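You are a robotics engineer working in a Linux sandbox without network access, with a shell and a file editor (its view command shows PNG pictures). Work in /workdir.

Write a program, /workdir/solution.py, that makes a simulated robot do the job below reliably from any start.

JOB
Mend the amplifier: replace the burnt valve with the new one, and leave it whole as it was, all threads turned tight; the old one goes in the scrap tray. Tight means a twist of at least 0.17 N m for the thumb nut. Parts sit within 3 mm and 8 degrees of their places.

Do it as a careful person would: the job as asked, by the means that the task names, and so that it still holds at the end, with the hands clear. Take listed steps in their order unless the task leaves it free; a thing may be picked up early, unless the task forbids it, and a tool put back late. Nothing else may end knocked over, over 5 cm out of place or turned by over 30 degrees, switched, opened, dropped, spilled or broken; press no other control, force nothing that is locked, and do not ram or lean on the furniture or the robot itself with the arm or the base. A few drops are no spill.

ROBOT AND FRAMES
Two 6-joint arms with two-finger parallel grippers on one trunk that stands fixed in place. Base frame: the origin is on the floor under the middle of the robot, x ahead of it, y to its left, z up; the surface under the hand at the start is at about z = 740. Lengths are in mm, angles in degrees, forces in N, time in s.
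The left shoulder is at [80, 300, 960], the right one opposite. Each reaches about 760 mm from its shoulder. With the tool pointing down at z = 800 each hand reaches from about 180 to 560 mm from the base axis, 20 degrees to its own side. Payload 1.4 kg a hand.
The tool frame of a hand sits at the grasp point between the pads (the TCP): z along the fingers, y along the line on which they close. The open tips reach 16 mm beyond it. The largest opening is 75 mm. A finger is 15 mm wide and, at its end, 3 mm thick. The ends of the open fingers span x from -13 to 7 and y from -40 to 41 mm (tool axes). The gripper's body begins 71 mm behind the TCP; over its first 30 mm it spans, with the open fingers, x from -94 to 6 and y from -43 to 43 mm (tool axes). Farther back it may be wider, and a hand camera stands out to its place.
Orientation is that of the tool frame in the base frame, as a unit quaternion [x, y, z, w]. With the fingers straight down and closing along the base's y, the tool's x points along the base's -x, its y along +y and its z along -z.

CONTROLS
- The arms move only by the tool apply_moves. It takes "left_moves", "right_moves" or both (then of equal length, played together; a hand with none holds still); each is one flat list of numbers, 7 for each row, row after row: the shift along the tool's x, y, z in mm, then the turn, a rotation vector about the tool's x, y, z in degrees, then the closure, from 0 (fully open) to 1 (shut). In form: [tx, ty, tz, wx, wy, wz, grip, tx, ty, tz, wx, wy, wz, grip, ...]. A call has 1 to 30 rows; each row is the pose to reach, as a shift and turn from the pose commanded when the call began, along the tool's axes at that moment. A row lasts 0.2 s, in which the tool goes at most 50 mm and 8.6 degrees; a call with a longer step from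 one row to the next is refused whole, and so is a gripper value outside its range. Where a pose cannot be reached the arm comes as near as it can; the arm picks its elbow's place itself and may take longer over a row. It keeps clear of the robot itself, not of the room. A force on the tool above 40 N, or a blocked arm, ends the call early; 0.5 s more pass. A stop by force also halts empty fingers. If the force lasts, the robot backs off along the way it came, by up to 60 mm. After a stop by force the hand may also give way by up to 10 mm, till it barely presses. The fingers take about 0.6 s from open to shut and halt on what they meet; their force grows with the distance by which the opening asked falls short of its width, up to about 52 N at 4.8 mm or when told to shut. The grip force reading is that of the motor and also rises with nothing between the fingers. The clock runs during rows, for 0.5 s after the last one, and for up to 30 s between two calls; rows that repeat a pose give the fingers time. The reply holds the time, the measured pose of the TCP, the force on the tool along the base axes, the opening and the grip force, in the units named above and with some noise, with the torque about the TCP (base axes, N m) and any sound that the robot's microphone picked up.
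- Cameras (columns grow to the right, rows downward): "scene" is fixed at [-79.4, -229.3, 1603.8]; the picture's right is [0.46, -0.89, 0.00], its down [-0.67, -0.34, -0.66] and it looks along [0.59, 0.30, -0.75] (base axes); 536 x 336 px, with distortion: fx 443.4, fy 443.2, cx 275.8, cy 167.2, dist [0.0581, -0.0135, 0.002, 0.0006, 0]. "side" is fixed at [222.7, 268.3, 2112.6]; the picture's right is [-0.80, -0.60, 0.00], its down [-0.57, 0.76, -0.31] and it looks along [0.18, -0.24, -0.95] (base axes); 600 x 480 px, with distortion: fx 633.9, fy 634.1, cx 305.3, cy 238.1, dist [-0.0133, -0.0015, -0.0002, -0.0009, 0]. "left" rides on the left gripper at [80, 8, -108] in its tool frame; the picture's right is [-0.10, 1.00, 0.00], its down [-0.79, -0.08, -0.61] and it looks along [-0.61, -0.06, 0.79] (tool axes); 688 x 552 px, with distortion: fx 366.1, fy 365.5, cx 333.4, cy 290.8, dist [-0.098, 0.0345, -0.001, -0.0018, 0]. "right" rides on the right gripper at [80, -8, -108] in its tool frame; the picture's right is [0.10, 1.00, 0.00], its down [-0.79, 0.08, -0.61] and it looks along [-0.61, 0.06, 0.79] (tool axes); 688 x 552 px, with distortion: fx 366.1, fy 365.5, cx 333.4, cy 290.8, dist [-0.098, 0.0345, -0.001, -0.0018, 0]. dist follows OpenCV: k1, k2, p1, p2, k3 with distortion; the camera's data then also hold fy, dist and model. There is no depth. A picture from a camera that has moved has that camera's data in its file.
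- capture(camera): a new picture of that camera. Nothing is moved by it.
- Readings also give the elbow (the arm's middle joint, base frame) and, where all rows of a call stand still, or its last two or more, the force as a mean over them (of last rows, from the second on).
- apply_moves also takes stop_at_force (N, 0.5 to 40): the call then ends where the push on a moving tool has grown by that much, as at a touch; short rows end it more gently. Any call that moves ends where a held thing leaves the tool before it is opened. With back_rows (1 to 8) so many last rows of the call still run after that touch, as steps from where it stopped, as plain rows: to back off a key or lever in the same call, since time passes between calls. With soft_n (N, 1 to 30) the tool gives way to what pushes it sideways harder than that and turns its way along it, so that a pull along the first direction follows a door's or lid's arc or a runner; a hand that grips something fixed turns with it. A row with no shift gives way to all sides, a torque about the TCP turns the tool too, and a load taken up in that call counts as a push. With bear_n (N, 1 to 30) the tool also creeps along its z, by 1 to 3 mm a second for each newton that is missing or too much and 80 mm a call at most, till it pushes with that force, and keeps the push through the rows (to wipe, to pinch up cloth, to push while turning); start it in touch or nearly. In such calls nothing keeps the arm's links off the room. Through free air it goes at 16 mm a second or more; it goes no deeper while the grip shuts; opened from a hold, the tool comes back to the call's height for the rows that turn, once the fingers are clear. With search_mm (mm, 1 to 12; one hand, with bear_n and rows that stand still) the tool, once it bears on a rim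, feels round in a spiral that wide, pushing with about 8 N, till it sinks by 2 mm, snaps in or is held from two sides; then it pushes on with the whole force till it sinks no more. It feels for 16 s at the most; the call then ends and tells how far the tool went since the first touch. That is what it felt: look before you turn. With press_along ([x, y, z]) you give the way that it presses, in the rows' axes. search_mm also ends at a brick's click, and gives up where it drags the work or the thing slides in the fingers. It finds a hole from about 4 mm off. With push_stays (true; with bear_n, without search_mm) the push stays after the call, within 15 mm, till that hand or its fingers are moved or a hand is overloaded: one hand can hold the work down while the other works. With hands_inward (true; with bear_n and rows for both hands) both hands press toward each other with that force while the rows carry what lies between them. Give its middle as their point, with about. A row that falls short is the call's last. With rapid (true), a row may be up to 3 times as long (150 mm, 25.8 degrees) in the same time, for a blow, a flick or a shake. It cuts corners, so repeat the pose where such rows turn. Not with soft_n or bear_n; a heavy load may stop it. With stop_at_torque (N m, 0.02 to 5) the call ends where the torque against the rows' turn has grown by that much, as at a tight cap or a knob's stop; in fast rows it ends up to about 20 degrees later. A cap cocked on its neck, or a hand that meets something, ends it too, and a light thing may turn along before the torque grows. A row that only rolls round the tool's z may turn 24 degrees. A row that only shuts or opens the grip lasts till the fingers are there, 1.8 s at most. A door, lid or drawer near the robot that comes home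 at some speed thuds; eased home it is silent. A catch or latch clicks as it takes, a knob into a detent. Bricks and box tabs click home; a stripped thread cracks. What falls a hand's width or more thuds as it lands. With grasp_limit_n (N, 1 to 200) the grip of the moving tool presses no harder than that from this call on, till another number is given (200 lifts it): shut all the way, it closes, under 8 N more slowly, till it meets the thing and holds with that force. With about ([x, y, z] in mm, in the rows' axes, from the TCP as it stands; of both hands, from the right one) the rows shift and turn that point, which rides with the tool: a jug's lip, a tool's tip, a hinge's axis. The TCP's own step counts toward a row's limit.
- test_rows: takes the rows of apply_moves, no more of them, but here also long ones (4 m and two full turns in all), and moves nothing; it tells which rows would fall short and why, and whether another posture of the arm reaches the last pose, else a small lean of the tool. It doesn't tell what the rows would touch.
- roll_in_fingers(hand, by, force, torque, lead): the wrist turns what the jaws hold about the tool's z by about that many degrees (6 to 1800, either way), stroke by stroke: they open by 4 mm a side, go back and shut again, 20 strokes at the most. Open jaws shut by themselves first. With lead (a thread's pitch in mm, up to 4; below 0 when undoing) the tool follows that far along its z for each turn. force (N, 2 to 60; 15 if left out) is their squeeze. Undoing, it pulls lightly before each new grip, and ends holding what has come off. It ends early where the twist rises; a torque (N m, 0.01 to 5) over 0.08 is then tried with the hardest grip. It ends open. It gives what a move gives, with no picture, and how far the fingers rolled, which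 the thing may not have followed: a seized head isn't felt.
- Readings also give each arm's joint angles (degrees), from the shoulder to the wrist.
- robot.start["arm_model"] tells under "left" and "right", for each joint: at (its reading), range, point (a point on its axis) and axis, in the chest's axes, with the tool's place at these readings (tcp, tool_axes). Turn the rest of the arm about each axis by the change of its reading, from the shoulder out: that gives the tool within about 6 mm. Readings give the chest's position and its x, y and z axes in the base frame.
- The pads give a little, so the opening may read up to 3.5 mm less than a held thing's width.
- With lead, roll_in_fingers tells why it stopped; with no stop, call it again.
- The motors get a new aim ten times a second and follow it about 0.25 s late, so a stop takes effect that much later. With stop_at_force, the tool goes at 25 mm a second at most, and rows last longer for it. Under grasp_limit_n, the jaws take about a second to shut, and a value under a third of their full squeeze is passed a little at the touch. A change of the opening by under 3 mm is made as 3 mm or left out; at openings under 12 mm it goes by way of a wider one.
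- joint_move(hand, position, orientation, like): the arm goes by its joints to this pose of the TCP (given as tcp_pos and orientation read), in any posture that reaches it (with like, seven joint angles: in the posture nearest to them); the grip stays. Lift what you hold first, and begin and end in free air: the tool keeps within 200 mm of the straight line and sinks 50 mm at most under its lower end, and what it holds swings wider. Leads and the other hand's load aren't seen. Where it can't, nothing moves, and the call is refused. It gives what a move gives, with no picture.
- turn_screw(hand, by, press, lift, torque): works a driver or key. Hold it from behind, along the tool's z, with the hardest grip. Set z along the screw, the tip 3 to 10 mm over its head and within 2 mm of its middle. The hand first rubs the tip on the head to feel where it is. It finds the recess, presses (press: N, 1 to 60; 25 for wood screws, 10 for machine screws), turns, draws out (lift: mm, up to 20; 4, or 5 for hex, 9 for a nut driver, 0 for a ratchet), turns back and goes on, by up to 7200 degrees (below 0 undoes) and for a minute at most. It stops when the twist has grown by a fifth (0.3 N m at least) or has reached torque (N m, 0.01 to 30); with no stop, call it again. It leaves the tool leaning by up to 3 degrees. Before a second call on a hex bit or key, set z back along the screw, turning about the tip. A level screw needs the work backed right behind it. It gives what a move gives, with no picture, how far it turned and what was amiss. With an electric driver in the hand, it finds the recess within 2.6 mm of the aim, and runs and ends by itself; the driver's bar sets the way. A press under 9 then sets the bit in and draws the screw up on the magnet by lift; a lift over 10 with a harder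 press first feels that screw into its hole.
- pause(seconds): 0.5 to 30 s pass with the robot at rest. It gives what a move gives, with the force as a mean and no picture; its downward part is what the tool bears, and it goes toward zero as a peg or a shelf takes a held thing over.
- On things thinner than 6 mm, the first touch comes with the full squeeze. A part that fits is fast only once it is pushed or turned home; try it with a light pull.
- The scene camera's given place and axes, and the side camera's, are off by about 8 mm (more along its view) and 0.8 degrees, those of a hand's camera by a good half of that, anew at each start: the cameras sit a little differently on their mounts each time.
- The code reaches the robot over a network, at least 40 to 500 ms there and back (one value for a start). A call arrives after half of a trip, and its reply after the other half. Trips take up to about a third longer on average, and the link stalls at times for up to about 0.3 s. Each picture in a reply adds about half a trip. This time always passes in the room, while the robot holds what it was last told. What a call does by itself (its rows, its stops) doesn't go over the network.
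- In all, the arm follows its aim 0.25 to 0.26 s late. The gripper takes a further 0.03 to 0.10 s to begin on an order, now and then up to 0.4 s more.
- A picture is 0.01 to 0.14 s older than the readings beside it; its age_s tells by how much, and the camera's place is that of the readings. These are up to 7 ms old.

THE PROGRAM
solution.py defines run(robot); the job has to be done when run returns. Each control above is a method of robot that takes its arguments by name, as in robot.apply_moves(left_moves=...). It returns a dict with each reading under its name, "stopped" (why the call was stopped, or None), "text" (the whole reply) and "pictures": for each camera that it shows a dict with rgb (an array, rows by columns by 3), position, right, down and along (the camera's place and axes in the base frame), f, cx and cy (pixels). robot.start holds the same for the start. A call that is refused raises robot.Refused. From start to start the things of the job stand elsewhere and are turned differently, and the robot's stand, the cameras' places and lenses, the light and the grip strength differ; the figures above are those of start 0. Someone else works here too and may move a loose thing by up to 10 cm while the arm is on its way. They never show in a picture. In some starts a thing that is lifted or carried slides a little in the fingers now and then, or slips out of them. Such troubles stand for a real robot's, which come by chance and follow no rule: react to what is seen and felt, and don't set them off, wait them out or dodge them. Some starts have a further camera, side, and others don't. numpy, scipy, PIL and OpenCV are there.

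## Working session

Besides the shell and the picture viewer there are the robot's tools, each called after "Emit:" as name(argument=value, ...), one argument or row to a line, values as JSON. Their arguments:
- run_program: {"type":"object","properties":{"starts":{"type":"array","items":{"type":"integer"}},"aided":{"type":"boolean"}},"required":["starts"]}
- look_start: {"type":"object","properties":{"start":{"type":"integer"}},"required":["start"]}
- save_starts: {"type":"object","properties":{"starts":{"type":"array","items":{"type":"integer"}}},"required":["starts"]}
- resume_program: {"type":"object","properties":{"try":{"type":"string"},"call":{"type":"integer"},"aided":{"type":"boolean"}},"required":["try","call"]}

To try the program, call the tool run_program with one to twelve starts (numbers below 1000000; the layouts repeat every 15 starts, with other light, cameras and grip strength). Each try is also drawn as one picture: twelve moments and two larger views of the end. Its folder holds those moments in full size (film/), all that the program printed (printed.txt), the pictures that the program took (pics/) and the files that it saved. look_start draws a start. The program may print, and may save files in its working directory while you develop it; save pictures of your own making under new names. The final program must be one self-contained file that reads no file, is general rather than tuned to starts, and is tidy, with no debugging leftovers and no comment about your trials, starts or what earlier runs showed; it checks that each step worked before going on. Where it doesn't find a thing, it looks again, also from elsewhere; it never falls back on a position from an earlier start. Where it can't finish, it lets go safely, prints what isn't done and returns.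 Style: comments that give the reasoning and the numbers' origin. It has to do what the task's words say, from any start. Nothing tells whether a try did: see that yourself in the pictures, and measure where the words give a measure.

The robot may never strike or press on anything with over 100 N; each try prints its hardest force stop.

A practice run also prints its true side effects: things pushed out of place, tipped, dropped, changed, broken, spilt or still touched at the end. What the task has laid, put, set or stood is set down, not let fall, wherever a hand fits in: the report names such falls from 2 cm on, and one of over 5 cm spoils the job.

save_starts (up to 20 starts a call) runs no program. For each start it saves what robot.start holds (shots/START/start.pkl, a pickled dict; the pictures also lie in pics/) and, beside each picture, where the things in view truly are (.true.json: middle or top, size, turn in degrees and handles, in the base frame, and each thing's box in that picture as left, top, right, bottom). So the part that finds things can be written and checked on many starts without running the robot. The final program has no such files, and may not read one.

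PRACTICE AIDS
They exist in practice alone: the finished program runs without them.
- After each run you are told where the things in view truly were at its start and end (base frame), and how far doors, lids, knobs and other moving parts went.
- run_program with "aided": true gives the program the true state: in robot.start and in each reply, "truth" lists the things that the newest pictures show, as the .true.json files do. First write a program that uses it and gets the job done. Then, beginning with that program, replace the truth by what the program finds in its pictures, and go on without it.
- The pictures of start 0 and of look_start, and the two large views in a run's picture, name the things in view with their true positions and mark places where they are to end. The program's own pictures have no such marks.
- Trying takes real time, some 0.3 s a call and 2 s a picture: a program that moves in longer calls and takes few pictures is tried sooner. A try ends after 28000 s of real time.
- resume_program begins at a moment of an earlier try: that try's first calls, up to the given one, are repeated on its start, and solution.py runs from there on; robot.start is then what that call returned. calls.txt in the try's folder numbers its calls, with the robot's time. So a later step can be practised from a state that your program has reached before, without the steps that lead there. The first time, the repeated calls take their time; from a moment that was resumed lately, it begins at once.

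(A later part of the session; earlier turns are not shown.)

```bash
cd /workdir; sed -n 1,330p src/50*
```

```text
# ---------------------------------------------------------------- finding things

def search(view, spots, model, footprint, share, turns, cell, spread, others=()):
    """The best fit (x, y, yaw, quality) of model(x, y, yaw) on the table, or None.  It is tried in all
    turns wherever spots of its colour cover the given share of its footprint."""
    low = np.array([50.0, -850.0])
    grid = np.histogram2d(*spots[:, :2].T, bins=[np.arange(low[0], 950, cell), np.arange(low[1], 850, cell)])[0]
    grid = (grid > 0).astype(np.float32)
    half = int(1.3 * np.abs(footprint).max() / cell) + 1
    tried = []
    for yaw in turns:
        corners = apply(placed(0, 0, yaw), [(footprint[i], footprint[j], 0) for i, j in ((0, 2), (1, 2), (1, 3), (0, 3))])
        kernel = np.zeros((2 * half + 1, 2 * half + 1), np.float32)
        cv2.fillConvexPoly(kernel, np.int32(corners[:, 1::-1] / cell + half + 0.5), 1)
        cover = cv2.filter2D(grid, -1, kernel / kernel.sum(), borderType=cv2.BORDER_CONSTANT)
        cells = np.argwhere(cover > share)
        # Places that lie near each other share one outline.
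        for block in np.unique(cells // 28, axis=0):
            places = low + cell * (cells[(cells // 28 == block).all(1)] + 0.5)
            middle = places.mean(0)
            outline = Outline(view, model(*middle, yaw), border=100)
            if len(outline.points) > 12:
                pixels = view.project(outline.points + np.c_[places - middle, 0 * places[:, 0]][:, None])
                blur = 2 if cell * view.K[0, 0] < 4 * norm(outline.points[0] - view.eye) else 4
                score = view.edge_score(pixels, outline.gradients(), blur) / np.sqrt(len(outline.points))
                tried.append((score.max(), *places[score.argmax()], yaw))
    fits = []
    for _, x, y, yaw in sorted(tried, reverse=True)[:8]:
        bodies = model(x, y, yaw)
        pivot = Outline(view, bodies, border=100).points.mean(0)
        found = fit(view, bodies, spread, pivot, others)
        if found:
            pose = found.motion @ placed(x, y, yaw)
            # With little of the outline in view, a good match means little.
            quality = found.support / max(found.seen.sum(), 0.6 * len(Outline(view, bodies, border=300).points), 12)
            fits.append((quality, *apply(pose, pivot[2] * UP)[:2], bearing(pose[:2, 0]), found))
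    if not fits:
        return None
    quality, x, y, yaw, found = max(fits, key=lambda f: f[0])
    SHOW("search", view, found)
    return x, y, yaw, quality


def find_amplifier(view, solids):
    """Its chassis is the only large dark red thing.  The camera may be off by 8 mm and 0.8 degrees."""
    f = view.features
    red = (f[..., 1] - 0.9 * f[..., 2] > 0.35) & (view.hidden == 0)
    red = cv2.morphologyEx(red.astype(np.uint8), cv2.MORPH_OPEN, np.ones((2, 2), np.uint8))
    if not red.any():
        return None
    found = search(view, view.at_height(np.argwhere(red)[:, ::-1], DECK - 10),
                   lambda *place: [Body(solids, placed(*place), 7.0)], (-135, 135, -43, 107), 0.08,
                   range(0, 360, 6), 7.0, [8, 8, 8, 0.8, 0.8, 3])
    return found if found and found[3] > 0.22 else None


def yellow(view):
    return (view.features[..., 2] - view.features[..., 1] > 0.5) & (view.hidden == 0)


def find_tray(view):
    """It is yellow.  Its footprint lies inside its silhouette both at the height of its rim and at that
    of its foot; if that comes out too small, a part of it is hidden."""
    mask = cv2.morphologyEx(yellow(view).astype(np.uint8), cv2.MORPH_OPEN, np.ones((3, 3), np.uint8))
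    for contour in cv2.findContours(mask, cv2.RETR_EXTERNAL, cv2.CHAIN_APPROX_SIMPLE)[0]:
        if cv2.contourArea(contour) > 1500:
            rim, foot = (np.float32(view.at_height(cv2.convexHull(contour), z)[:, :2]) for z in (TRAY_RIM, TABLE + 3))
            area, footprint = cv2.intersectConvexConvex(rim, foot)
            if area > 0:
                (x, y), sides, yaw = cv2.minAreaRect(footprint)
                LOG("  tray", x, y, np.array(sides), yaw, area)
                if np.abs(np.sort(sides) - TRAY_SIZE).max() < 7 and area > 0.85 * TRAY_SIZE.prod():
                    return placed(x, y, yaw + 90 * (sides[0] > sides[1]))
    return None


def finger_tips(arm, view, pictures):
    """The camera's place relative to the open fingers, or None.  In the mean of many pictures the
    background blurs to an even tone, and the two dark tips stand out."""
    grey = np.mean(pictures, (0, 3), dtype=np.float32)
    tips = [(FINGER_TIP + (0, FULL_OPENING / 2, 0)) * (1, side, 1) for side in (-1, 1)]
    pixels = []
    for u, v in view.project(apply(view.pose @ inv(arm.given_mount), tips)).astype(int):
        patch = cv2.resize(grey[v - 45:v + 55, u - 50:u + 50], None, fx=4, fy=4, interpolation=cv2.INTER_CUBIC)
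        level = (np.percentile(patch[-40:], 10) + np.median(patch[:80])) / 2
        for _ in range(3):
            count, labels = cv2.connectedComponents((patch < level).astype(np.uint8))
            if count < 2:
                return None
            rows, columns = np.nonzero(labels == 1 + np.bincount(labels[-1], minlength=count)[1:].argmax())
            top = rows.min()
            middle = columns[rows < top + 12].mean()
            if not (24 < top < 370 and 12 < middle < 388):
                return None
            c = int(middle)
            level = (np.median(patch[top - 20:top - 8, c - 12:c + 12]) + np.median(patch[top + 14:top + 28, c - 4:c + 4])) / 2
        pixels.append((u - 50 + (middle + 0.5) / 4 - 0.5, v - 45 + top / 4 - 0.5))
    rays = view.rays(pixels) @ view.pose[:3, :3] @ arm.given_mount[:3, :3].T
    a, b = rays * np.linalg.lstsq(np.c_[-rays[0], rays[1]], tips[1] - tips[0], rcond=None)[0][:, None]
    mount = frame((tips[0] + tips[1] - a - b) / 2, arm.given_mount[:3, :3])
    LOG("tips", np.array(pixels).ravel(), b - a, mount[:3, 3] - arm.given_mount[:3, 3], mount[:3, 3] - (motion(arm.errors[12:]) @ arm.given_mount)[:3, 3])
    if norm(b - a - tips[1] + tips[0]) < 1.6 and norm(mount[:3, 3] - arm.given_mount[:3, 3]) < 30:
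        return mount
    return None


def sides_shown(pose, eyes):
    """Which degrees round a valve's base, counted from the model's line, face each eye well enough."""
    x, y, z = apply(inv(pose), np.atleast_2d(eyes)).T
    aside = np.abs(wrap(np.degrees(np.arctan2(x, -y))[:, None] - np.arange(360)))
    return (aside < 58) & (z < 2.5 * np.hypot(x, y))[:, None]


def white_line(view, pose):
    """The turn about its axis that brings the model's line onto that of a valve (or None), and
    the degrees at which it would have shown."""
    angles = np.radians(np.arange(360.0))
    normals = np.c_[np.sin(angles), -np.cos(angles), 0 * angles]
    pixels = view.project(apply(pose, 15.8 * normals[:, None] + np.arange(4, 14.0)[:, None] * UP))
    shown = sides_shown(pose, view.eye)[0] & view.shows(pixels).all(1)
    grey = np.median(view.sample(view.smooth, pixels).mean(2), 1)
    # The line is 2 mm or 8 degrees wide with black on both sides; the sheen of lamps is much wider.
    sides = np.maximum(np.roll(grey, 10), np.roll(grey, -10))
    ridge = np.log((grey + 10) / (sides + 10)) * (np.roll(shown, 8) | np.roll(shown, -8))
    peak = int(ridge.argmax())
    LOG("  line", peak, ridge[peak], shown.sum(), shown[peak])
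    if ridge[peak] < 0.3:
        return None, shown
    around = np.arange(peak - 9, peak + 10)
    weights = np.maximum(grey[around % 360] - (grey[peak] + sides[peak]) / 2, 0)
    return float(wrap(weights @ around / weights.sum())), shown


def backed(poses, by=45.0):
    """Tool poses drawn back from a grip, half along the fingers and half up."""
    poses = np.array(poses)
    poses[..., :3, 3] += by * unit(UP - poses[..., :3, 2])
    return poses


def aslant(thing, eyes):
    """For view_of: from half above."""
    return 90 - np.abs(np.degrees(np.arcsin(unit(eyes - thing.pose[:3, 3])[:, 2])) - 45)


def turned(pose, step):
    """A pose in all turns about its own z."""
    return np.asarray(pose)[..., None, :, :] @ np.array([placed(0, 0, yaw) for yaw in np.arange(0, 360, step)])


class Job:
    def __init__(self, robot):
        self.robot = robot
        self.arms = {hand: Arm(robot, hand) for hand in SIDE}
        self.arm = None
        self.amp, self.room = None, None      # the amplifier's pose: now, and as it was first found
        self.things = []                      # those whose place is known
        self.chassis, self.cage, self.stand, self.tray = map(Thing, ("chassis", "cage", "stand", "tray"))
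        self.old, self.new, *self.nuts = map(Thing, ("burnt valve", "new valve", "nut", "nut"))
        self.held, self.grasp = None, None    # the thing in the hand and its pose in the tool frame
        self.seats = []                       # where it came from and where it is going
        self.seen_pose = None                 # its pose as the last picture showed it
        self.unseen = np.ones(360, bool)      # degrees round the new valve where its line may yet be
        self.trouble = None                   # what went wrong last, till it has been dealt with
        self.rng = np.random.default_rng(0)
        # Points of the table round the amplifier (in its frame), and which of them were seen bare.
        self.ground = np.mgrid[-396:420:6, -303:200:6, TABLE:TABLE + 1].reshape(3, -1).T
        self.bare = np.zeros(len(self.ground), bool)

    # -- the room

    def obstacles(self, *but):
        """Boxes: the other arm, the robot's stand and mast, the leaflet, the wall and the things."""
        idle = next(arm for arm in self.arms.values() if arm is not self.arm)
        centres, radii = idle.spheres(idle.q)
        low, high = (centres[0] - radii[:, None]).min(0), (centres[0] + radii[:, None]).max(0)
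        boxes = [(np.eye(4), np.c_[low, high].ravel()), (np.eye(4), (-150, 140, -450, 450, 0, 900)),
                 (np.eye(4), (-120, 40, -60, 60, 0, 1800)),
                 (self.room, (-400, 700, 200, 600, TABLE, 1020)), (self.room, (-900, -400, -900, 600, 0, 2000))]
        if not self.things:
            boxes.append((self.amp, (-130, 130, -53, 102, TABLE, 915)))
        elif self.cage not in self.things:
            boxes.append((self.room, (-900, 900, -900, 900, 0, TABLE + 128)))
        return boxes + [box for thing in self.things if thing not in (self.held, *but) for box in thing.boxes()]

    def travel(self, goal):
        """Go through free air, above whatever small things lie about."""
        self.arm.travel(goal, self.obstacles() + [(self.room, (-900, 900, -900, 900, 0, TABLE + 20))])

    @property
    def socket(self):
        return raised(self.amp, SOCKET)

    @property
    def hole(self):
        """That of the block in which a valve can stand."""
        return raised(self.stand.pose, STAND_TOP)

    def stud(self, side):
        return self.amp @ frame((side * STUD_X, 0, CAGE_TOP))

    def outward(self, place):
        return bearing(place[:2] - shoulder(self.arm.hand)[:2])

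    # -- looking

    def look(self):
        if self.held:
            self.held.pose = self.arm.pose @ self.grasp
        return self.arm.look()

    def in_sight(self, eye, points, *but):
        others = [thing for thing in self.things if thing not in but]
        return cast(others, eye, unit(points - eye))[0] > norm(points - eye, axis=1) - 3

    def view_of(self, target, thing=None, reach=(170, 260), worth=None):
        """A picture of a place, if possible from within reach, and from as nearly above as the arm
        allows or from where a function of the camera's place is greatest (it must be above 0)."""
        arm, poses = self.arm, []
        tries = self.rng.uniform((-115, -40, -35, reach[0]), (115, 45, 35, reach[1] + 120), (2500, 4))
        for yaw, pitch, lean, far in tries:
            R = attitude(self.outward(target) + yaw, pitch, lean) @ arm.mount[:3, :3]
            poses.append(frame(target - far * unit(R @ (0, -0.42, 1)), R))    # above the finger tips
        eyes, poses = np.array(poses)[:, :3, 3], poses @ inv(arm.mount)
        q = arm.joints_for(poses)
        score = worth(eyes) if worth else np.degrees(np.arcsin(unit(eyes - target)[:, 2]))
        good = np.flatnonzero((slack(q) > 4) & (arm.clearance(q, self.obstacles()) > 20)
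                              & (poses[:, 2, 3] > TABLE + 70) & (score > 0))
        if not len(good):
            raise Trouble("no place to look from")
        cost = 0.1 * np.abs(q - arm.q).max(1) + 0.4 * np.maximum(tries[:, 3] - reach[1], 0) + 100 * strain(q) - score
        good = good[np.argsort(cost[good])]
        round_it = target + 25 * np.array([heading(a) for a in (0, 90, 180, 270)])
        self.travel(poses[next((i for i in good if self.in_sight(eyes[i], round_it, thing).all()), good[0])])
        return self.look()

    def view_aslant(self, thing):
        return self.view_of(apply(thing.pose, thing.middle), thing, worth=partial(aslant, thing))

    def match(self, view, things, spread, pivot, axes=np.eye(3)):
        """The fit of the things to a picture, or None.  spread: how far they may be off, along and about the axes."""
        others = [thing for thing in self.things if thing not in things]
        found = fit(view, things, np.kron(np.eye(2), axes) * spread, pivot, others, aloft=self.held in things)
        LOG("  match", things[0].name, found and (round(found.quality, 2), round(found.support), motion_of(found.motion, np.array(pivot)), round(found.shift, 1)))
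        SHOW("match", view, found)
        return found if found and found.quality >= things[0].least and found.support >= 10 else None

    def refit(self, view, thing, shift, turn):
        """Correct the pose of a thing that rests on something, if the picture shows it there."""
        if found := self.match(view, [thing], [shift, shift, 0.8, 0.2, 0.2, turn], apply(thing.pose, thing.middle)):
            thing.pose = found.motion @ thing.pose
        return bool(found)

    def confirm(self, thing, shift, turn):
        """The same from where the hand is, and else from elsewhere."""
        if not (self.refit(self.look(), thing, shift, turn) or self.refit(self.view_aslant(thing), thing, shift + 1, turn)):
            raise Trouble("the %s is not where it should be" % thing.name, thing)

    def open_table(self, view, *but):
        """Which ground points a picture shows, and their colour features less those of the wood."""
        points = apply(self.room, self.ground)
        pixels = view.project(points)
        seen = view.shows(pixels) & (unit(points - view.eye) @ view.pose[:3, 2] > 0.6) & (norm(points - view.eye, axis=1) < 520)
        seen[seen] = self.in_sight(view.eye, points[seen], *but)
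        if seen.sum() < 100:
            raise Trouble("the table is hidden")
        colours = view.sample(view.features, pixels[seen])
        warmth = colours[:, 1] + colours[:, 2]
        return seen, colours - np.median(colours[warmth >= np.percentile(warmth, 40)], 0)

    def note_bare(self, view):
        seen, tint = self.open_table(view)
        # Shade and sheen change the wood's brightness and fade it, but keep its hue.
        self.bare[seen] = (np.abs(tint[:, 1] - tint[:, 2]) < 0.3) & (np.abs(tint[:, 1] + tint[:, 2]) < 0.62)

    def spot(self, view, thing):
        """Seek a thing all over the table in a picture; returns its pose or None."""
        if thing.name == "tray":
            return find_tray(view)
        seen, tint = self.open_table(view, thing)
        pose, footprint, height, turns, coloured = SOUGHT[thing.name]
        spots = apply(self.room, self.ground[seen][coloured(*tint.T)])
        # What is seen in front of the table lies nearer to the camera.
        spots += (view.eye - spots) * height / (view.eye[2] - TABLE)
        found = search(view, spots, lambda *place: [Body(thing.solids, pose(*place), 4.0)], footprint, 0.2, turns, 5.0,
                       [4, 4, 1, 0.2, 0.2, 4], [other for other in self.things if other is not thing])
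        LOG("  spot", thing.name, found and (apply(inv(self.amp), (*found[:2], 0))[:2], round(wrap(found[2] - bearing(self.amp[:2, 0]))), round(found[3], 2)))
        return pose(*found[:3]) if found and found[3] > max(thing.least, 0.22) else None

    def sweep_table(self):
        """Pictures of the table round the amplifier."""
        for x, y in ((-200, -80), (-230, 80), (-40, -130), (-300, -150), (-130, -220), (110, -170), (-330, 30), (-190, 160)):
            try:
                view = self.view_of(apply(self.room, (x, y, TABLE + 15)), reach=(240, 330))
                self.note_bare(view)
            except Trouble:
                continue
            yield view

    def forget(self, thing):
        self.things = [other for other in self.things if other is not thing]

    def find(self, *missing):
        """Seek things all over the table."""
        for view in self.sweep_table():
            for thing in missing:
                if thing not in self.things and (pose := self.spot(view, thing)) is not None:
                    thing.pose = pose
                    self.things.append(thing)
            if all(thing in self.things for thing in missing):
                return
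        raise Trouble("the %s is nowhere to be seen" % next(t.name for t in missing if t not in self.things))

    def locate(self, thing):
        """Measure from near where a loose thing is now; it may have been moved or have fallen."""
        for _ in range(4):
            expected = apply(thing.pose, thing.middle)
            view = self.view_of(expected, thing, (200, 280))
            self.forget(thing)
            if (pose := self.spot(view, thing)) is None:
                self.find(thing)
                continue
            thing.pose = pose
            self.things.append(thing)
            if norm((apply(pose, thing.middle) - expected)[:2]) < 25:
                return
        raise Trouble("the %s can't be made out" % thing.name)

    def on_amplifier(self, thing):
```

```bash
cd /workdir; sed -n 330,622p src/50*
```

```text
    def on_amplifier(self, thing):
        return box_distance(apply(thing.pose, thing.middle), self.amp, (-130, 130, -38, 102, DECK, 930)) < 0

    def shift_amplifier(self, pose):
        """Correct its pose, and that of all that is on it."""
        for thing in self.things:
            if thing is not self.held and self.on_amplifier(thing):
                thing.pose = pose @ inv(self.amp) @ thing.pose
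        self.amp = pose

    def near_chassis(self, view, pivot):
        """The amplifier's pose as it appears from the arm's present posture."""
        things = [self.cage, self.chassis] if self.seated(self.cage, self.amp) else [self.chassis]
        if not (found := self.match(view, things, [1.5, 1.5, 1.2, 0.2, 0.2, 0.3], apply(self.amp, pivot))):
            raise Trouble("the amplifier is not where it should be", self.chassis)
        return found.motion @ self.amp

    def locate_amplifier(self):
        view = self.view_of(apply(self.amp, (0, 20, 925)), reach=(150, 230))
        found = find_amplifier(view, CHASSIS + (CAGE if self.seated(self.cage, self.amp) else INSIDE))
        LOG("  amp again", found, self.amp[:2, 3])
        if found and norm(found[:2] - self.amp[:2, 3]) > 6:
            self.shift_amplifier(placed(*found[:3]))
        self.shift_amplifier(self.near_chassis(view, (0, 0, 850)))

    def seated(self, thing, seat):
        """Is it known to stand in or on this seat, in whatever turn?"""
        off = apply(inv(seat), thing.pose[:3, 3])
        return (thing in self.things and thing is not self.held and between(thing.pose[:3, 2], UP) < 10
                and norm(off[:2]) < 6 and abs(off[2]) < 16)

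    def free_places(self, thing, places):
        """The gap round a thing in each of some places on the table, to obstacles and to what isn't bare."""
        # A single cell that looks odd among bare ones is grain.
        bare = self.bare.reshape(len(np.unique(self.ground[:, 0])), -1).astype(np.uint8)
        gaps = 6 * cv2.distanceTransform(np.pad(cv2.medianBlur(bare, 3), 1), cv2.DIST_L2, 5)
        centres, radii = (np.array(part) for part in zip(*thing.spheres))
        points = np.einsum("nij,sj->nsi", (inv(self.room) @ places)[:, :2], np.c_[centres, np.ones(len(radii))])
        cells = np.clip(np.int32((points - self.ground[0, :2]) / 6 + 1.5), 0, np.array(gaps.shape) - 1)
        return np.minimum((gaps[cells[..., 0], cells[..., 1]] - radii).min(1), thing.room(places, self.obstacles(thing)))

    # -- choosing grips

    def rate(self, poses, thing, lift):
        """Merit of tool poses for taking or leaving a thing, with the ways back from there and up."""
        merit, obstacles = np.where(poses[..., 2, 2] < -0.3, 1.0, -9.0), self.obstacles(thing)
        for way in (poses, backed(poses), raised(poses, lift)):
            good = merit > -1
            if good.any():
                merit[good] = np.minimum(merit[good], self.arm.merit(way[good], obstacles, thing.opening))
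        return merit

    def best_place(self, thing, grasp, places, lift, costs=0.0):
        """Of the places (arranged in any shape) for a thing that is held so, the best with its merit."""
        merit = self.rate(places @ inv(grasp), thing, lift) - costs
        best = np.unravel_index(merit.argmax(), merit.shape)
        return merit[best], places[best]

    def best_hold(self, thing, holds, hold_costs, places, lifts, place_costs=0.0):
        """The best way to take a thing so that it can be put in one of the places, and its merit.
        holds: tool poses in the thing's frame; those in one row serve equally well for the places."""
        taking = self.rate(thing.pose @ holds, thing, lifts[0])
        best = -9.0, None
        useless = []    # holds like one that serves no place aren't tried
        for row in np.argsort(hold_costs - taking.max(1))[:150]:
            if taking[row].max() - hold_costs[row] <= max(best[0], -1):
                break
            hold = holds[row, taking[row].argmax()]
            if any(norm(rotvec(inv(other) @ hold)) < 13 and norm((other - hold)[:3, 3]) < 13 for other in useless):
                continue
            putting = self.best_place(thing, inv(hold), places, lifts[1], place_costs)[0]
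            useless += [hold] * int(putting < -3)
            best = max(best, (min(taking[row].max(), putting) - hold_costs[row], hold), key=lambda b: b[0])
        LOG("  hold", thing.name, best[0], best[1] is not None and (best[1][:3, 3], best[1][:3, 2]))
        return best

    # -- handling

    def take(self, thing, centred=True):
        """Note that a thing is in the fingers.  Its round part then lies midway between the pads."""
        grasp = inv(self.arm.pose) @ thing.pose
        point, axis = apply(grasp, thing.axle[0]), grasp[:3, :3] @ thing.axle[1]
        point = point - axis * (point @ axis)
        square = np.degrees(np.cross(axis, unit(axis * (1, 0, 1))))
        self.held, self.grasp = thing, motion(centred * np.r_[0, -point[1], 0, square], point) @ grasp
        self.arm.load = thing.load(self.grasp)
        self.press(-thing.weight)

    def press(self, force):
        """From the next move on, push the held thing down (or draw it up) with this force."""
        self.arm.effort = -force * UP, apply(self.grasp, self.held.middle)

    def let_go(self):
        self.held.pose = self.arm.pose @ self.grasp
        self.press(0)
        self.arm.relax()
        self.arm.open_to(self.held.opening)
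        self.held, self.arm.load = None, []

    def rise(self, height, step=8.0):
        self.arm.line(raised(self.arm.pose, height), step, learn=False)

    def back_off(self):
        """Draw the open hand away from what it has let go, as far as the joints allow."""
        here = self.arm.pose
        for goal in (backed(here), raised(here, 35), backed(here, 25), raised(here, 20), backed(here, 10)):
            if slack(self.arm.joints_for(blend(here, goal, 5))).min() > 0:
                return self.arm.line(goal, learn=False)

    def pick(self, thing, hold, force, turn=2.0):
        arm = self.arm
        arm.open_to(thing.opening)
        self.travel(backed(thing.pose @ hold))
        if self.seated(thing, self.socket):
            thing.pose = self.near_chassis(self.look(), SOCKET * UP) @ inv(self.amp) @ thing.pose
        else:
            self.confirm(thing, 2.5, turn)
        if norm((backed(thing.pose @ hold) - arm.pose)[:3, 3]) > 15:
            self.travel(backed(thing.pose @ hold))
        arm.approach(thing.pose @ hold, level=1.0, height=1.5, turn=1.5, tries=5)
        width = arm.grip(force)
        LOG("  grip", thing.name, width)
        if abs(width - thing.width) > 3.5:
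            raise Trouble("the fingers missed the %s" % thing.name, thing)
        self.take(thing)
        self.seats = [thing.pose]

    def check_grasp(self, plain=5):
        """See that the held thing lies in the fingers as it did.  It can only slide and turn between
        the pads.  One picture tells depth poorly, so a change counts only if it shows plainly."""
        thing, view, pose = self.held, self.look(), self.arm.pose
        if abs(self.arm.opening - thing.width) > 3.5:
            raise Trouble("the %s has slipped out of the fingers" % thing.name, thing)
        found = self.match(view, [thing], [3, 0.7, 3, 0.7, 4, 0.7], pose[:3, 3], pose[:3, :3])
        LOG("  truth", TRUE(self, thing))
        self.seen_pose = found.motion @ thing.pose if found else thing.pose
        if found and found.shift > plain:
            thing.pose = self.seen_pose
            self.take(thing, centred=plain > 0)
        return view

    def lower(self, place, force=2.0, within=5.0):
        """Bring the held thing straight down till it rests on its place."""
        for force in (force, 2 * force):
            self.press(force)
            self.rise(-2 - max(self.height_over(place), 0), step=2)
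            LOG("  lower", motion_of(self.arm.pose @ self.grasp @ inv(place), place[:3, 3]), self.arm.reply[self.arm.hand + "_contact_force"], TRUE(self, self.held))
            if self.height_over(place) < 1.5:
                return
        if self.height_over(place) > within:
            raise Trouble("the %s doesn't come down" % self.held.name)

    def set_down(self, place):
        """Put the held thing on something flat."""
        self.seats.append(place)
        self.travel(raised(place, 30) @ inv(self.grasp))
        self.check_grasp()
        self.arm.approach(raised(place, 5) @ inv(self.grasp), level=1.2, height=2.5, turn=1.5, tries=3)
        self.lower(place, within=12)
        self.let_go()
        self.back_off()

    def insert(self, seat, entry, tip, play=1.2, turn=1.0):
        """Feel the held thing into or onto its seat, which its tip first meets from entry mm above.
        The fits take it from about play mm off, and pictures and joints are each good to about a
        millimetre; along a flat line of sight only to two or three.  So it is tried with a light touch,
        each time where the seat is then most likely to be."""
        arm, point = self.arm, apply(self.grasp, tip)
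        self.seats.append(seat)
        sight = unit(apply(seat, tip) - (arm.pose @ arm.mount)[:3, 3])
        along = unit(sight[:2])
        axes = np.array([along / np.clip(norm(sight[:2]) / abs(sight[2]), 1.3, 2.4), along[::-1] * (-1, 1) / 1.1])
        cells = np.mgrid[-7:7.1:0.25, -7:7.1:0.25].reshape(2, -1).T
        chance, drift = (1 + ((cells @ axes.T) ** 2).sum(1) / 5) ** -3.5, np.zeros(2)

        def offset():
            return apply(arm.pose, point) - apply(seat, tip)

        for _ in range(30):
            aim = cells[chance.argmax()] - drift
            arm.approach(frame((*aim, entry + 4)) @ seat @ inv(self.grasp), point, level=0.6, height=1.6, turn=turn, tries=4)
            # A plain drop leaves the joints at rest that could carry the tip sideways.
            start = offset()
            self.rise(entry - 2.5 - start[2], step=1.5)
            landed = offset()
            self.press(2.5)
            self.rise(-4, step=2)
            # On the rim the arm gives by up to 4 mm, so only half of the way in counts.
            if entry / 2 < offset()[2] < entry - 2.5:
                self.rise(-4, step=2)
            LOG("  peck", aim, start, landed, offset(), TRUE(self, self.held))
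            if offset()[2] < entry / 2:
                return
            for place in (landed, offset()):
                chance *= 1 - 0.7 * np.exp(-((cells - place[:2]) ** 2).sum(1) / (2 * (0.72 * play) ** 2))
            drift += 0.4 * ((landed - start)[:2] - drift)
            self.press(-self.held.weight)
            self.rise(entry + 3 - offset()[2], step=2)
        raise Trouble("the %s doesn't go in" % self.held.name)

    def push(self, force):
        """Press the held thing down on what it has entered, leaving it free to follow sideways."""
        self.press(force)
        self.rise(-3, step=1)

    def height_over(self, place):
        return (self.arm.pose @ self.grasp - place)[2, 3]

    # -- getting to know the place

    def find_work(self):
        """The amplifier's rough place, from the fixed cameras or else from those of the hands."""
        for arm in self.arms.values():
            arm.sent = arm.q    # unknown, but near enough for a move that is a plain shift
            arm.line(raised(arm.pose, 985 - arm.pose[2, 3]), step=25, learn=False)
            arm.sent = None
        fixed = [camera for camera in self.robot.start["pictures"] if camera not in SIDE]
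        found = [find_amplifier(View(self.robot.capture(camera=camera)["pictures"][camera]), CLOSED) for camera in fixed]
        for arm in self.arms.values():
            for yaw in (0, -35, -70):
                if not any(found):
                    arm.line(frame((280, 300 * SIDE[arm.hand], 1010), attitude(yaw * SIDE[arm.hand], 45)), step=25)
                    found.append(find_amplifier(arm.look(), CLOSED))
        LOG("amp", found)
        if not any(found):
            raise Trouble("the amplifier is nowhere to be seen")
        self.amp = self.room = placed(*max(filter(None, found), key=lambda f: f[3])[:3])
        self.arm = min(self.arms.values(), key=lambda arm: norm(shoulder(arm.hand)[:2] - self.amp[:2, 3]))

    def calibrate(self):
        """Learn the arm's errors and the amplifier's place together, from pictures in varied postures."""
        arm, rough = self.arm, self.amp
        deviation = np.r_[arm.UNKNOWN, 18, 18, 3]
        # What no offset explains (flex and play) is about 0.4 mm and 0.1 degree.
        scatter = np.diag(np.array([0.4, 0.4, 0.45, 0.11, 0.11, 0.11]) ** 2)
        pivot = np.array([0, 0, 860.0])

        def seen_amp(q, x):
            return inv(arm.camera_pose(q, x[:-3])) @ rough @ placed(*x[-3:])

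        def slopes(q, x):
            back = inv(seen_amp(q, x))
            return np.transpose([motion_of(back @ seen_amp(q, x + d), pivot) for d in 0.01 * np.eye(len(x))]) / 0.01

        x, covariance, sightings, pictures = 0 * deviation, np.diag(deviation ** 2), [], []
        rng = np.random.default_rng(0)
        for _ in range(18):
            if len(sightings) >= 10 and (mount := finger_tips(arm, view, pictures)) is not None:
                arm.mount = mount
                self.room = self.chassis.pose = self.cage.pose = self.amp
                self.old.pose = self.socket
                for nut, side in zip(self.nuts, (1, -1)):
                    nut.pose = self.stud(side)
                self.things = [self.chassis, self.cage, self.old, *self.nuts]
                return
            # Of some postures that show the amplifier above the fingers, take the one that tells most.
            poses = []
            for _ in range(500):
                out = bearing(self.amp[:2, 3] - shoulder(arm.hand)[:2])
                R = attitude(out + rng.uniform(-95, 95), rng.uniform(-5, 45), rng.uniform(-30, 30)) @ arm.mount[:3, :3]
                ray = R @ (rng.uniform(-0.15, 0.15), rng.uniform(-0.45, -0.3), 1)
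                eye = apply(self.amp, (rng.uniform(-40, 40), 15, 850)) - rng.uniform(190, 260) * ray
                poses.append(frame(eye, R) @ inv(arm.mount))
            qs, gap = arm.joints_for(poses), 30 if sightings else 55
            good = np.flatnonzero((arm.clearance(qs, self.obstacles()) > gap) & (slack(qs) > 5) & (strain(qs) == 0)
                                  & ((poses @ arm.mount)[:, 2, 3] > 960))[:25]
            gains = [np.linalg.slogdet((J := slopes(qs[i], x)) @ covariance @ J.T + scatter)[1]
                     - 0.002 * np.abs(qs[i] - arm.q).max() for i in good]
            arm.travel(poses[good[np.argmax(gains)]], self.obstacles(), gap - 5)
            view, q = arm.look(), arm.joints
            pictures.append(view.rgb)
            # Fit in the amplifier's frame, where the pose's uncertainty is known.
            view.pose = inv(seen_amp(q, x))
            J = slopes(q, x)
            spread = np.linalg.cholesky(J @ covariance @ J.T + 6 * scatter)
            found = fit(view, [Body(CLOSED + SLOTS)], spread, pivot)
            LOG("cal", q.round(), found and (round(found.quality, 2), round(found.support), found.z))
            SHOW("cal", view, found)
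            if not found or found.quality < 0.3 or found.support < 60:
                continue
            sightings.append((q, seen_amp(q, x) @ found.motion, inv(inv(found.information + 1e-3 * np.eye(6)) + scatter)))
            for _ in range(3):
                H, g = np.diag(deviation ** -2.0), -x / deviation ** 2
                for q, seen, weight in sightings:
                    J, miss = slopes(q, x), motion_of(inv(seen_amp(q, x)) @ seen, pivot)
                    weight = weight / (1 + miss @ weight @ miss / 30) if len(sightings) > 3 else weight
                    H, g = H + J.T @ weight @ J, g + J.T @ weight @ miss
                covariance = inv(H)
                x = x + covariance @ g
            arm.errors, self.amp = x[:-3], rough @ placed(*x[-3:])
            LOG("   x", x, np.array([motion_of(inv(seen_amp(q, x)) @ seen, pivot) for q, seen, _ in sightings]).std(0))
        raise Trouble("could not measure the arm against the amplifier")
```

```bash
cd /workdir; cat src/55*
```

```text
    def survey(self):
        self.find(self.stand, self.tray, self.new)

    # -- the valves
    # The new valve lies on the table.  No grip that reaches it there fits between the other valves, so
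    # it is taken aslant, stood in the block, and taken again from above.

    @staticmethod
    def valve_holds(pitches, heights, depths=(8,)):
        """Rows of grips across a valve's glass, in all turns about it, and the figures of each row.
        At pitch 0 the fingers point along the valve to its foot; its axis passes the tool at z = depth."""
        figures = np.array([(p, h, d) for p in pitches for h in heights for d in depths], float)
        holds = [tool_at(h * UP, attitude(0, p), (-2, 0, d)) for p, h, d in figures]
        return turned(np.eye(4), 6) @ np.array(holds)[:, None], figures.T

    def lying_holds(self, valve):
        """Grips from above on a valve that lies on the table, and their costs."""
        holds, (_, height, depth) = self.valve_holds([*range(-140, -59, 10), *range(55, 126, 10)], (9, 30, 42, 54), (8, 11, 14))
        holds = holds[:, np.abs((valve.pose @ holds)[0, :, 2, 1]) < 0.65].reshape(-1, 1, 4, 4)
        return holds, np.repeat((depth - 8) / 25 + np.abs(height - 30) / 200, len(holds) // len(depth))

    def upending_hold(self):
        holds, (pitch, _, _) = self.valve_holds((-60, -52, -45, 53, 59, 65), (42, 54))
        # With a pitch below 0 the camera looks along the valve and sees little of its foot.
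        return self.best_hold(self.new, holds, 0.25 * (pitch < 0), turned(self.hole, 6), (30, 25))

    def lay_out_valve(self):
        """Lay the new valve in the open, if possible turned so that it can be upended."""
        valve, out = self.new, self.outward(self.amp[:, 3])
        self.note_bare(self.view_of(apply(self.room, (-60, -190, TABLE)), reach=(260, 360)))
        places = np.array([lying(*apply(self.room, (x, y, 0))[:2], out + yaw)
                           for x in range(-300, 130, 20) for y in range(-260, -80, 20) for yaw in range(0, 360, 20)])
        places = self.rng.permutation(places[self.free_places(valve, places) > 25])
        if not len(places):
            raise Trouble("no room for the new valve")
        upending = self.valve_holds([59], [54])[0][0]
        costs = np.clip(0.7 - self.rate(places @ upending[(places[0] @ upending)[:, 2, 2].argmin()], valve, 30), 0, 0.7)
        some = np.r_[np.argsort(costs, kind="stable")[:50], np.arange(len(places))[-30:]]
        # It may be laid down rolled a little, as the grip needs.
        rolls = np.array([0, -15, 15, -30, 30])
        places = places[some, None] @ np.array([placed(0, 0, roll) for roll in rolls])
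        costs = costs[some, None] + np.abs(rolls) / 200
        merit, hold = self.best_hold(valve, *self.lying_holds(valve), places, (30, 30), costs)
        if merit < -0.9:
            raise Trouble("no grip on the new valve")
        self.pick(valve, hold, 25)
        self.rise(30)
        self.check_grasp()
        self.set_down(self.best_place(valve, self.grasp, places, 30, costs)[1])

    def pick_lying_valve(self):
        for _ in range(3):
            self.locate(self.new)
            merit, hold = self.upending_hold()
            if merit > 0.3:
                self.pick(self.new, hold, 30)
                self.rise(30)
                self.check_grasp()
                return
            self.lay_out_valve()
        raise Trouble("the new valve can't be upended")

    def stand_valve(self):
        valve = self.new
        if self.seated(valve, self.hole):
            return self.confirm(valve, 2, 0)
        if self.held and self.best_place(valve, self.grasp, turned(self.hole, 4), 25)[0] < -0.5:
            self.put_down()
        if not self.held:
            self.pick_lying_valve()
        seat = self.best_place(valve, self.grasp, turned(self.hole, 4), 25)[1]
        self.travel(raised(seat, SPIGOT + 20) @ inv(self.grasp))
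        self.arm.line(raised(seat, SPIGOT + 7) @ inv(self.grasp), step=3)
        found = self.match(self.check_grasp(), [self.stand], [1.5, 1.5, 0.8, 0.2, 0.2, 1], self.hole[:3, 3])
        seat = frame(apply(found.motion if found else np.eye(4), self.hole[:3, 3]), seat[:3, :3])
        self.insert(seat, PINS, (0, 0, -PINS))
        self.lower(seat)
        self.let_go()
        valve.pose = seat
        self.back_off()
        self.unseen[:] = True
        self.confirm(valve, 1.5, 0)

    def tray_places(self):
        """Poses of a valve in the tray, as flat as may be, and what its fall from each of them costs."""
        places, falls = [], []
        for tilt in (55, 65, 75, 85):
            for yaw in (-36, -18, 0, 18, 36, 144, 162, 180, 198, 216):
                for spare in (1, 7):
                    # The lower edge of the base is lowest; the middle comes to rest 16 mm above the floor.
                    height = 32 * np.cos(np.radians(tilt)) + 15.5 * np.sin(np.radians(tilt)) + spare
                    R = rot(z=90 + yaw) @ rot(y=tilt)
                    middle = (TRAY_FLOOR + height) * UP - heading(90 + yaw) * (4 + 32 * (1 - np.sin(np.radians(tilt))))
                    places.append(self.tray.pose @ tool_at(middle, R, VALVE_MIDDLE))
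                    falls.append(height - 15.5 + abs(wrap(2 * yaw)) / 20)
        return turned(places, 12), np.array(falls)[:, None] / 30

    def pulling_hold(self):
        holds, (pitch, _, _) = self.valve_holds(range(-35, 56, 10), (46, 56))
        places, costs = self.tray_places()
        return self.best_hold(self.old, holds, np.abs(pitch - 12) / 500, places, (30, 30), costs)

    def pull_valve(self):
        valve, arm = self.old, self.arm
        merit, hold = self.pulling_hold()
        if merit < -0.9:
            raise Trouble("no grip on the burnt valve")
        self.pick(valve, hold, 35, turn=0.1)
        seat = valve.pose
        for force in range(4, 33, 3):
            self.press(-force)
            self.rise(4, step=2)
            LOG("  pull", force, motion_of(arm.pose @ self.grasp @ inv(seat), seat[:3, 3]), arm.reply[arm.hand + "_contact_force"], arm.opening, TRUE(self, valve))
            if self.height_over(seat) > 7:
                break
        else:
            raise Trouble("the burnt valve doesn't come out")
        self.press(-valve.weight)
        arm.line(raised(seat, 35) @ inv(self.grasp), step=4, learn=False)
        self.check_grasp()

    def tray_is_filled(self):
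        """Under 5 % of the empty tray's floor are dark and not yellow; a burnt valve makes that 20 %."""
        self.locate(self.tray)
        view = self.look()
        pixels = view.project(apply(self.tray.pose, np.mgrid[-34:35:1, -56:57:1, 755:756].reshape(3, -1).T))
        colours = view.sample(view.smooth, pixels)[view.shows(pixels)]
        if len(colours) < 0.7 * len(pixels):
            raise Trouble("the tray is hidden")
        light, (_, red, green) = colours[:, :2].mean(1), features(colours).T
        share = np.mean((light < 0.75 * np.percentile(light, 60)) & (green - red < 0.3))
        LOG("  tray filled", share, len(colours))
        SHOW("tray", view, None)
        return share > 0.1

    def scrap_valve(self):
        valve = self.old
        if self.seated(valve, self.socket):
            self.locate(self.tray)
            self.pull_valve()
        elif not self.held:
            if self.tray_is_filled():
                return self.forget(valve)
            self.locate(valve)
            places, costs = self.tray_places()
            merit, hold = self.best_hold(valve, *self.lying_holds(valve), places, (30, 30), costs)
            if merit < -0.9:
                raise Trouble("no grip on the burnt valve")
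            self.pick(valve, hold, 35)
            self.rise(30)
        places, costs = self.tray_places()
        place = self.best_place(valve, self.grasp, places, 30, costs)[1]
        LOG("  tray place", between(place[:3, 2], UP), apply(inv(self.tray.pose), apply(place, VALVE_MIDDLE)))
        self.set_down(place)
        LOG("  scrapped", TRUE(self, valve))
        self.forget(valve)
        if not self.tray_is_filled():
            raise Trouble("the burnt valve is not in the tray")

    def note_line(self, view, seen_pose):
        """Turn the new valve's model so that its line is where the picture shows it."""
        angle, shown = white_line(view, seen_pose)
        self.unseen &= ~shown
        if angle is not None:
            self.new.pose = self.new.pose @ placed(0, 0, angle)
            LOG("  line noted", TRUE(self, self.new))
        return angle is not None

    def find_line(self):
        """Look at the standing valve from the sides that the arm can reach, till its line shows."""
        valve, seen = self.new, None
        if self.unseen.sum() < 20:
            self.unseen[:] = True
        for _ in range(4):
            def worth(eyes):
                gain = (sides_shown(valve.pose, eyes) & self.unseen).sum(1)
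                return (gain >= 15) * (gain + aslant(valve, eyes))
            try:
                view = self.view_of(apply(valve.pose, (0, 0, 15)), valve, (140, 200), worth)
            except Trouble:
                break
            seen = bool(seen)
            if found := self.match(view, [valve], [2, 2, 1, 0.2, 0.2, 0], valve.pose[:3, 3]):
                valve.pose, seen = found.motion @ valve.pose, True
                if self.note_line(view, valve.pose):
                    self.unseen[:] = True
                    return True
        if seen is False:
            self.unseen[:] = True
            raise Trouble("the new valve is not where it should be", valve)
        # Till it is seen, take it to be in the middle of the hidden side.
        angle = round(np.degrees(np.angle(self.unseen @ np.exp(1j * np.radians(np.arange(360))))))
        valve.pose, self.unseen = valve.pose @ placed(0, 0, angle), np.roll(self.unseen, -angle)
        return False

    def turn_valve(self):
        """Turn the standing valve's line toward the robot, as far as the arm can in one go."""
        valve, arm = self.new, self.arm
        holds, (pitch, _, _) = self.valve_holds(range(0, 61, 10), (54,))
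        holds, costs = holds.reshape(-1, 1, 4, 4), np.repeat(pitch / 300, holds.shape[1])
        seat, wanted = valve.pose, wrap(self.outward(valve.pose[:, 3]) - 90 - bearing(valve.pose[:2, 0]))
        for angle in np.sign(wanted) * np.arange(min(abs(wanted), 120), 0, -20):
            way = np.array([seat @ placed(0, 0, a) for a in np.linspace(0, angle, 12)])
            merit = self.rate(way[[0, 4, 8, 11], None, None] @ holds, valve, 5).min(0)[:, 0] - costs
            if merit.max() > 0.1:
                LOG("  turn", wanted, angle, merit.max())
                self.pick(valve, holds[merit.argmax(), 0], 20, turn=0)
                seat = valve.pose
                arm.follow([seat @ placed(0, 0, a, 1) @ inv(self.grasp) for a in np.linspace(0, angle, 24)], learn=False)
                self.lower(seat)
                self.let_go()
                valve.pose = seat @ placed(0, 0, angle)
                return self.back_off()
        raise Trouble("the new valve can't be turned")

    def pick_standing_valve(self):
        holds, (pitch, _, _) = self.valve_holds(range(-10, 51, 10), (48, 56))
        # It is best if the camera sees the line, and if the fingers point along the valve.
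        line = np.abs(wrap(np.arange(0, 360, 6) - 90))
        costs = (np.abs(pitch - 15)[:, None] / 200 + np.clip(line - 40, 0, 30) / 100).ravel()
        for _ in range(7):
            if self.find_line():
                merit, hold = self.best_hold(self.new, holds.reshape(-1, 1, 4, 4), costs, self.socket[None], (25, 30))
                if merit > 0.1:
                    self.pick(self.new, hold, 40, turn=0)
                    return self.rise(25, step=4)
            self.turn_valve()
        raise Trouble("no grip on the new valve that brings its line to the dot")

    def fit_valve(self):
        valve, arm = self.new, self.arm
        if self.held and self.best_place(valve, self.grasp, self.socket[None], 30)[0] < -0.5 or not (
                self.held or self.seated(valve, self.hole) or self.seated(valve, self.socket)):
            self.stand_valve()
        if not self.held:
            self.pick_standing_valve()
            self.check_grasp()
        self.travel(raised(self.socket, SPIGOT + 20) @ inv(self.grasp))
        arm.line(raised(self.socket, SPIGOT + 9) @ inv(self.grasp), step=3)
        view = self.check_grasp()
        if self.note_line(view, self.seen_pose):
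            self.take(valve)
        seat = raised(self.near_chassis(view, SOCKET * UP), SOCKET)
        self.insert(seat, PINS, (0, 0, -PINS))
        # It clicks at about 20 N, and at that the glass creeps in any but the hardest grip.
        arm.heard = ""
        arm.grip(55)
        for force in (8, 15, 20, 24, 27):
            self.push(force)
            LOG("  push", force, motion_of(arm.pose @ self.grasp @ inv(seat), seat[:3, 3]), arm.reply[arm.hand + "_contact_force"], arm.opening, TRUE(self, valve))
            if "snap" in arm.heard or "click" in arm.heard:
                break
        else:
            raise Trouble("the new valve doesn't click")
        self.let_go()
        valve.pose = seat
        self.back_off()
```

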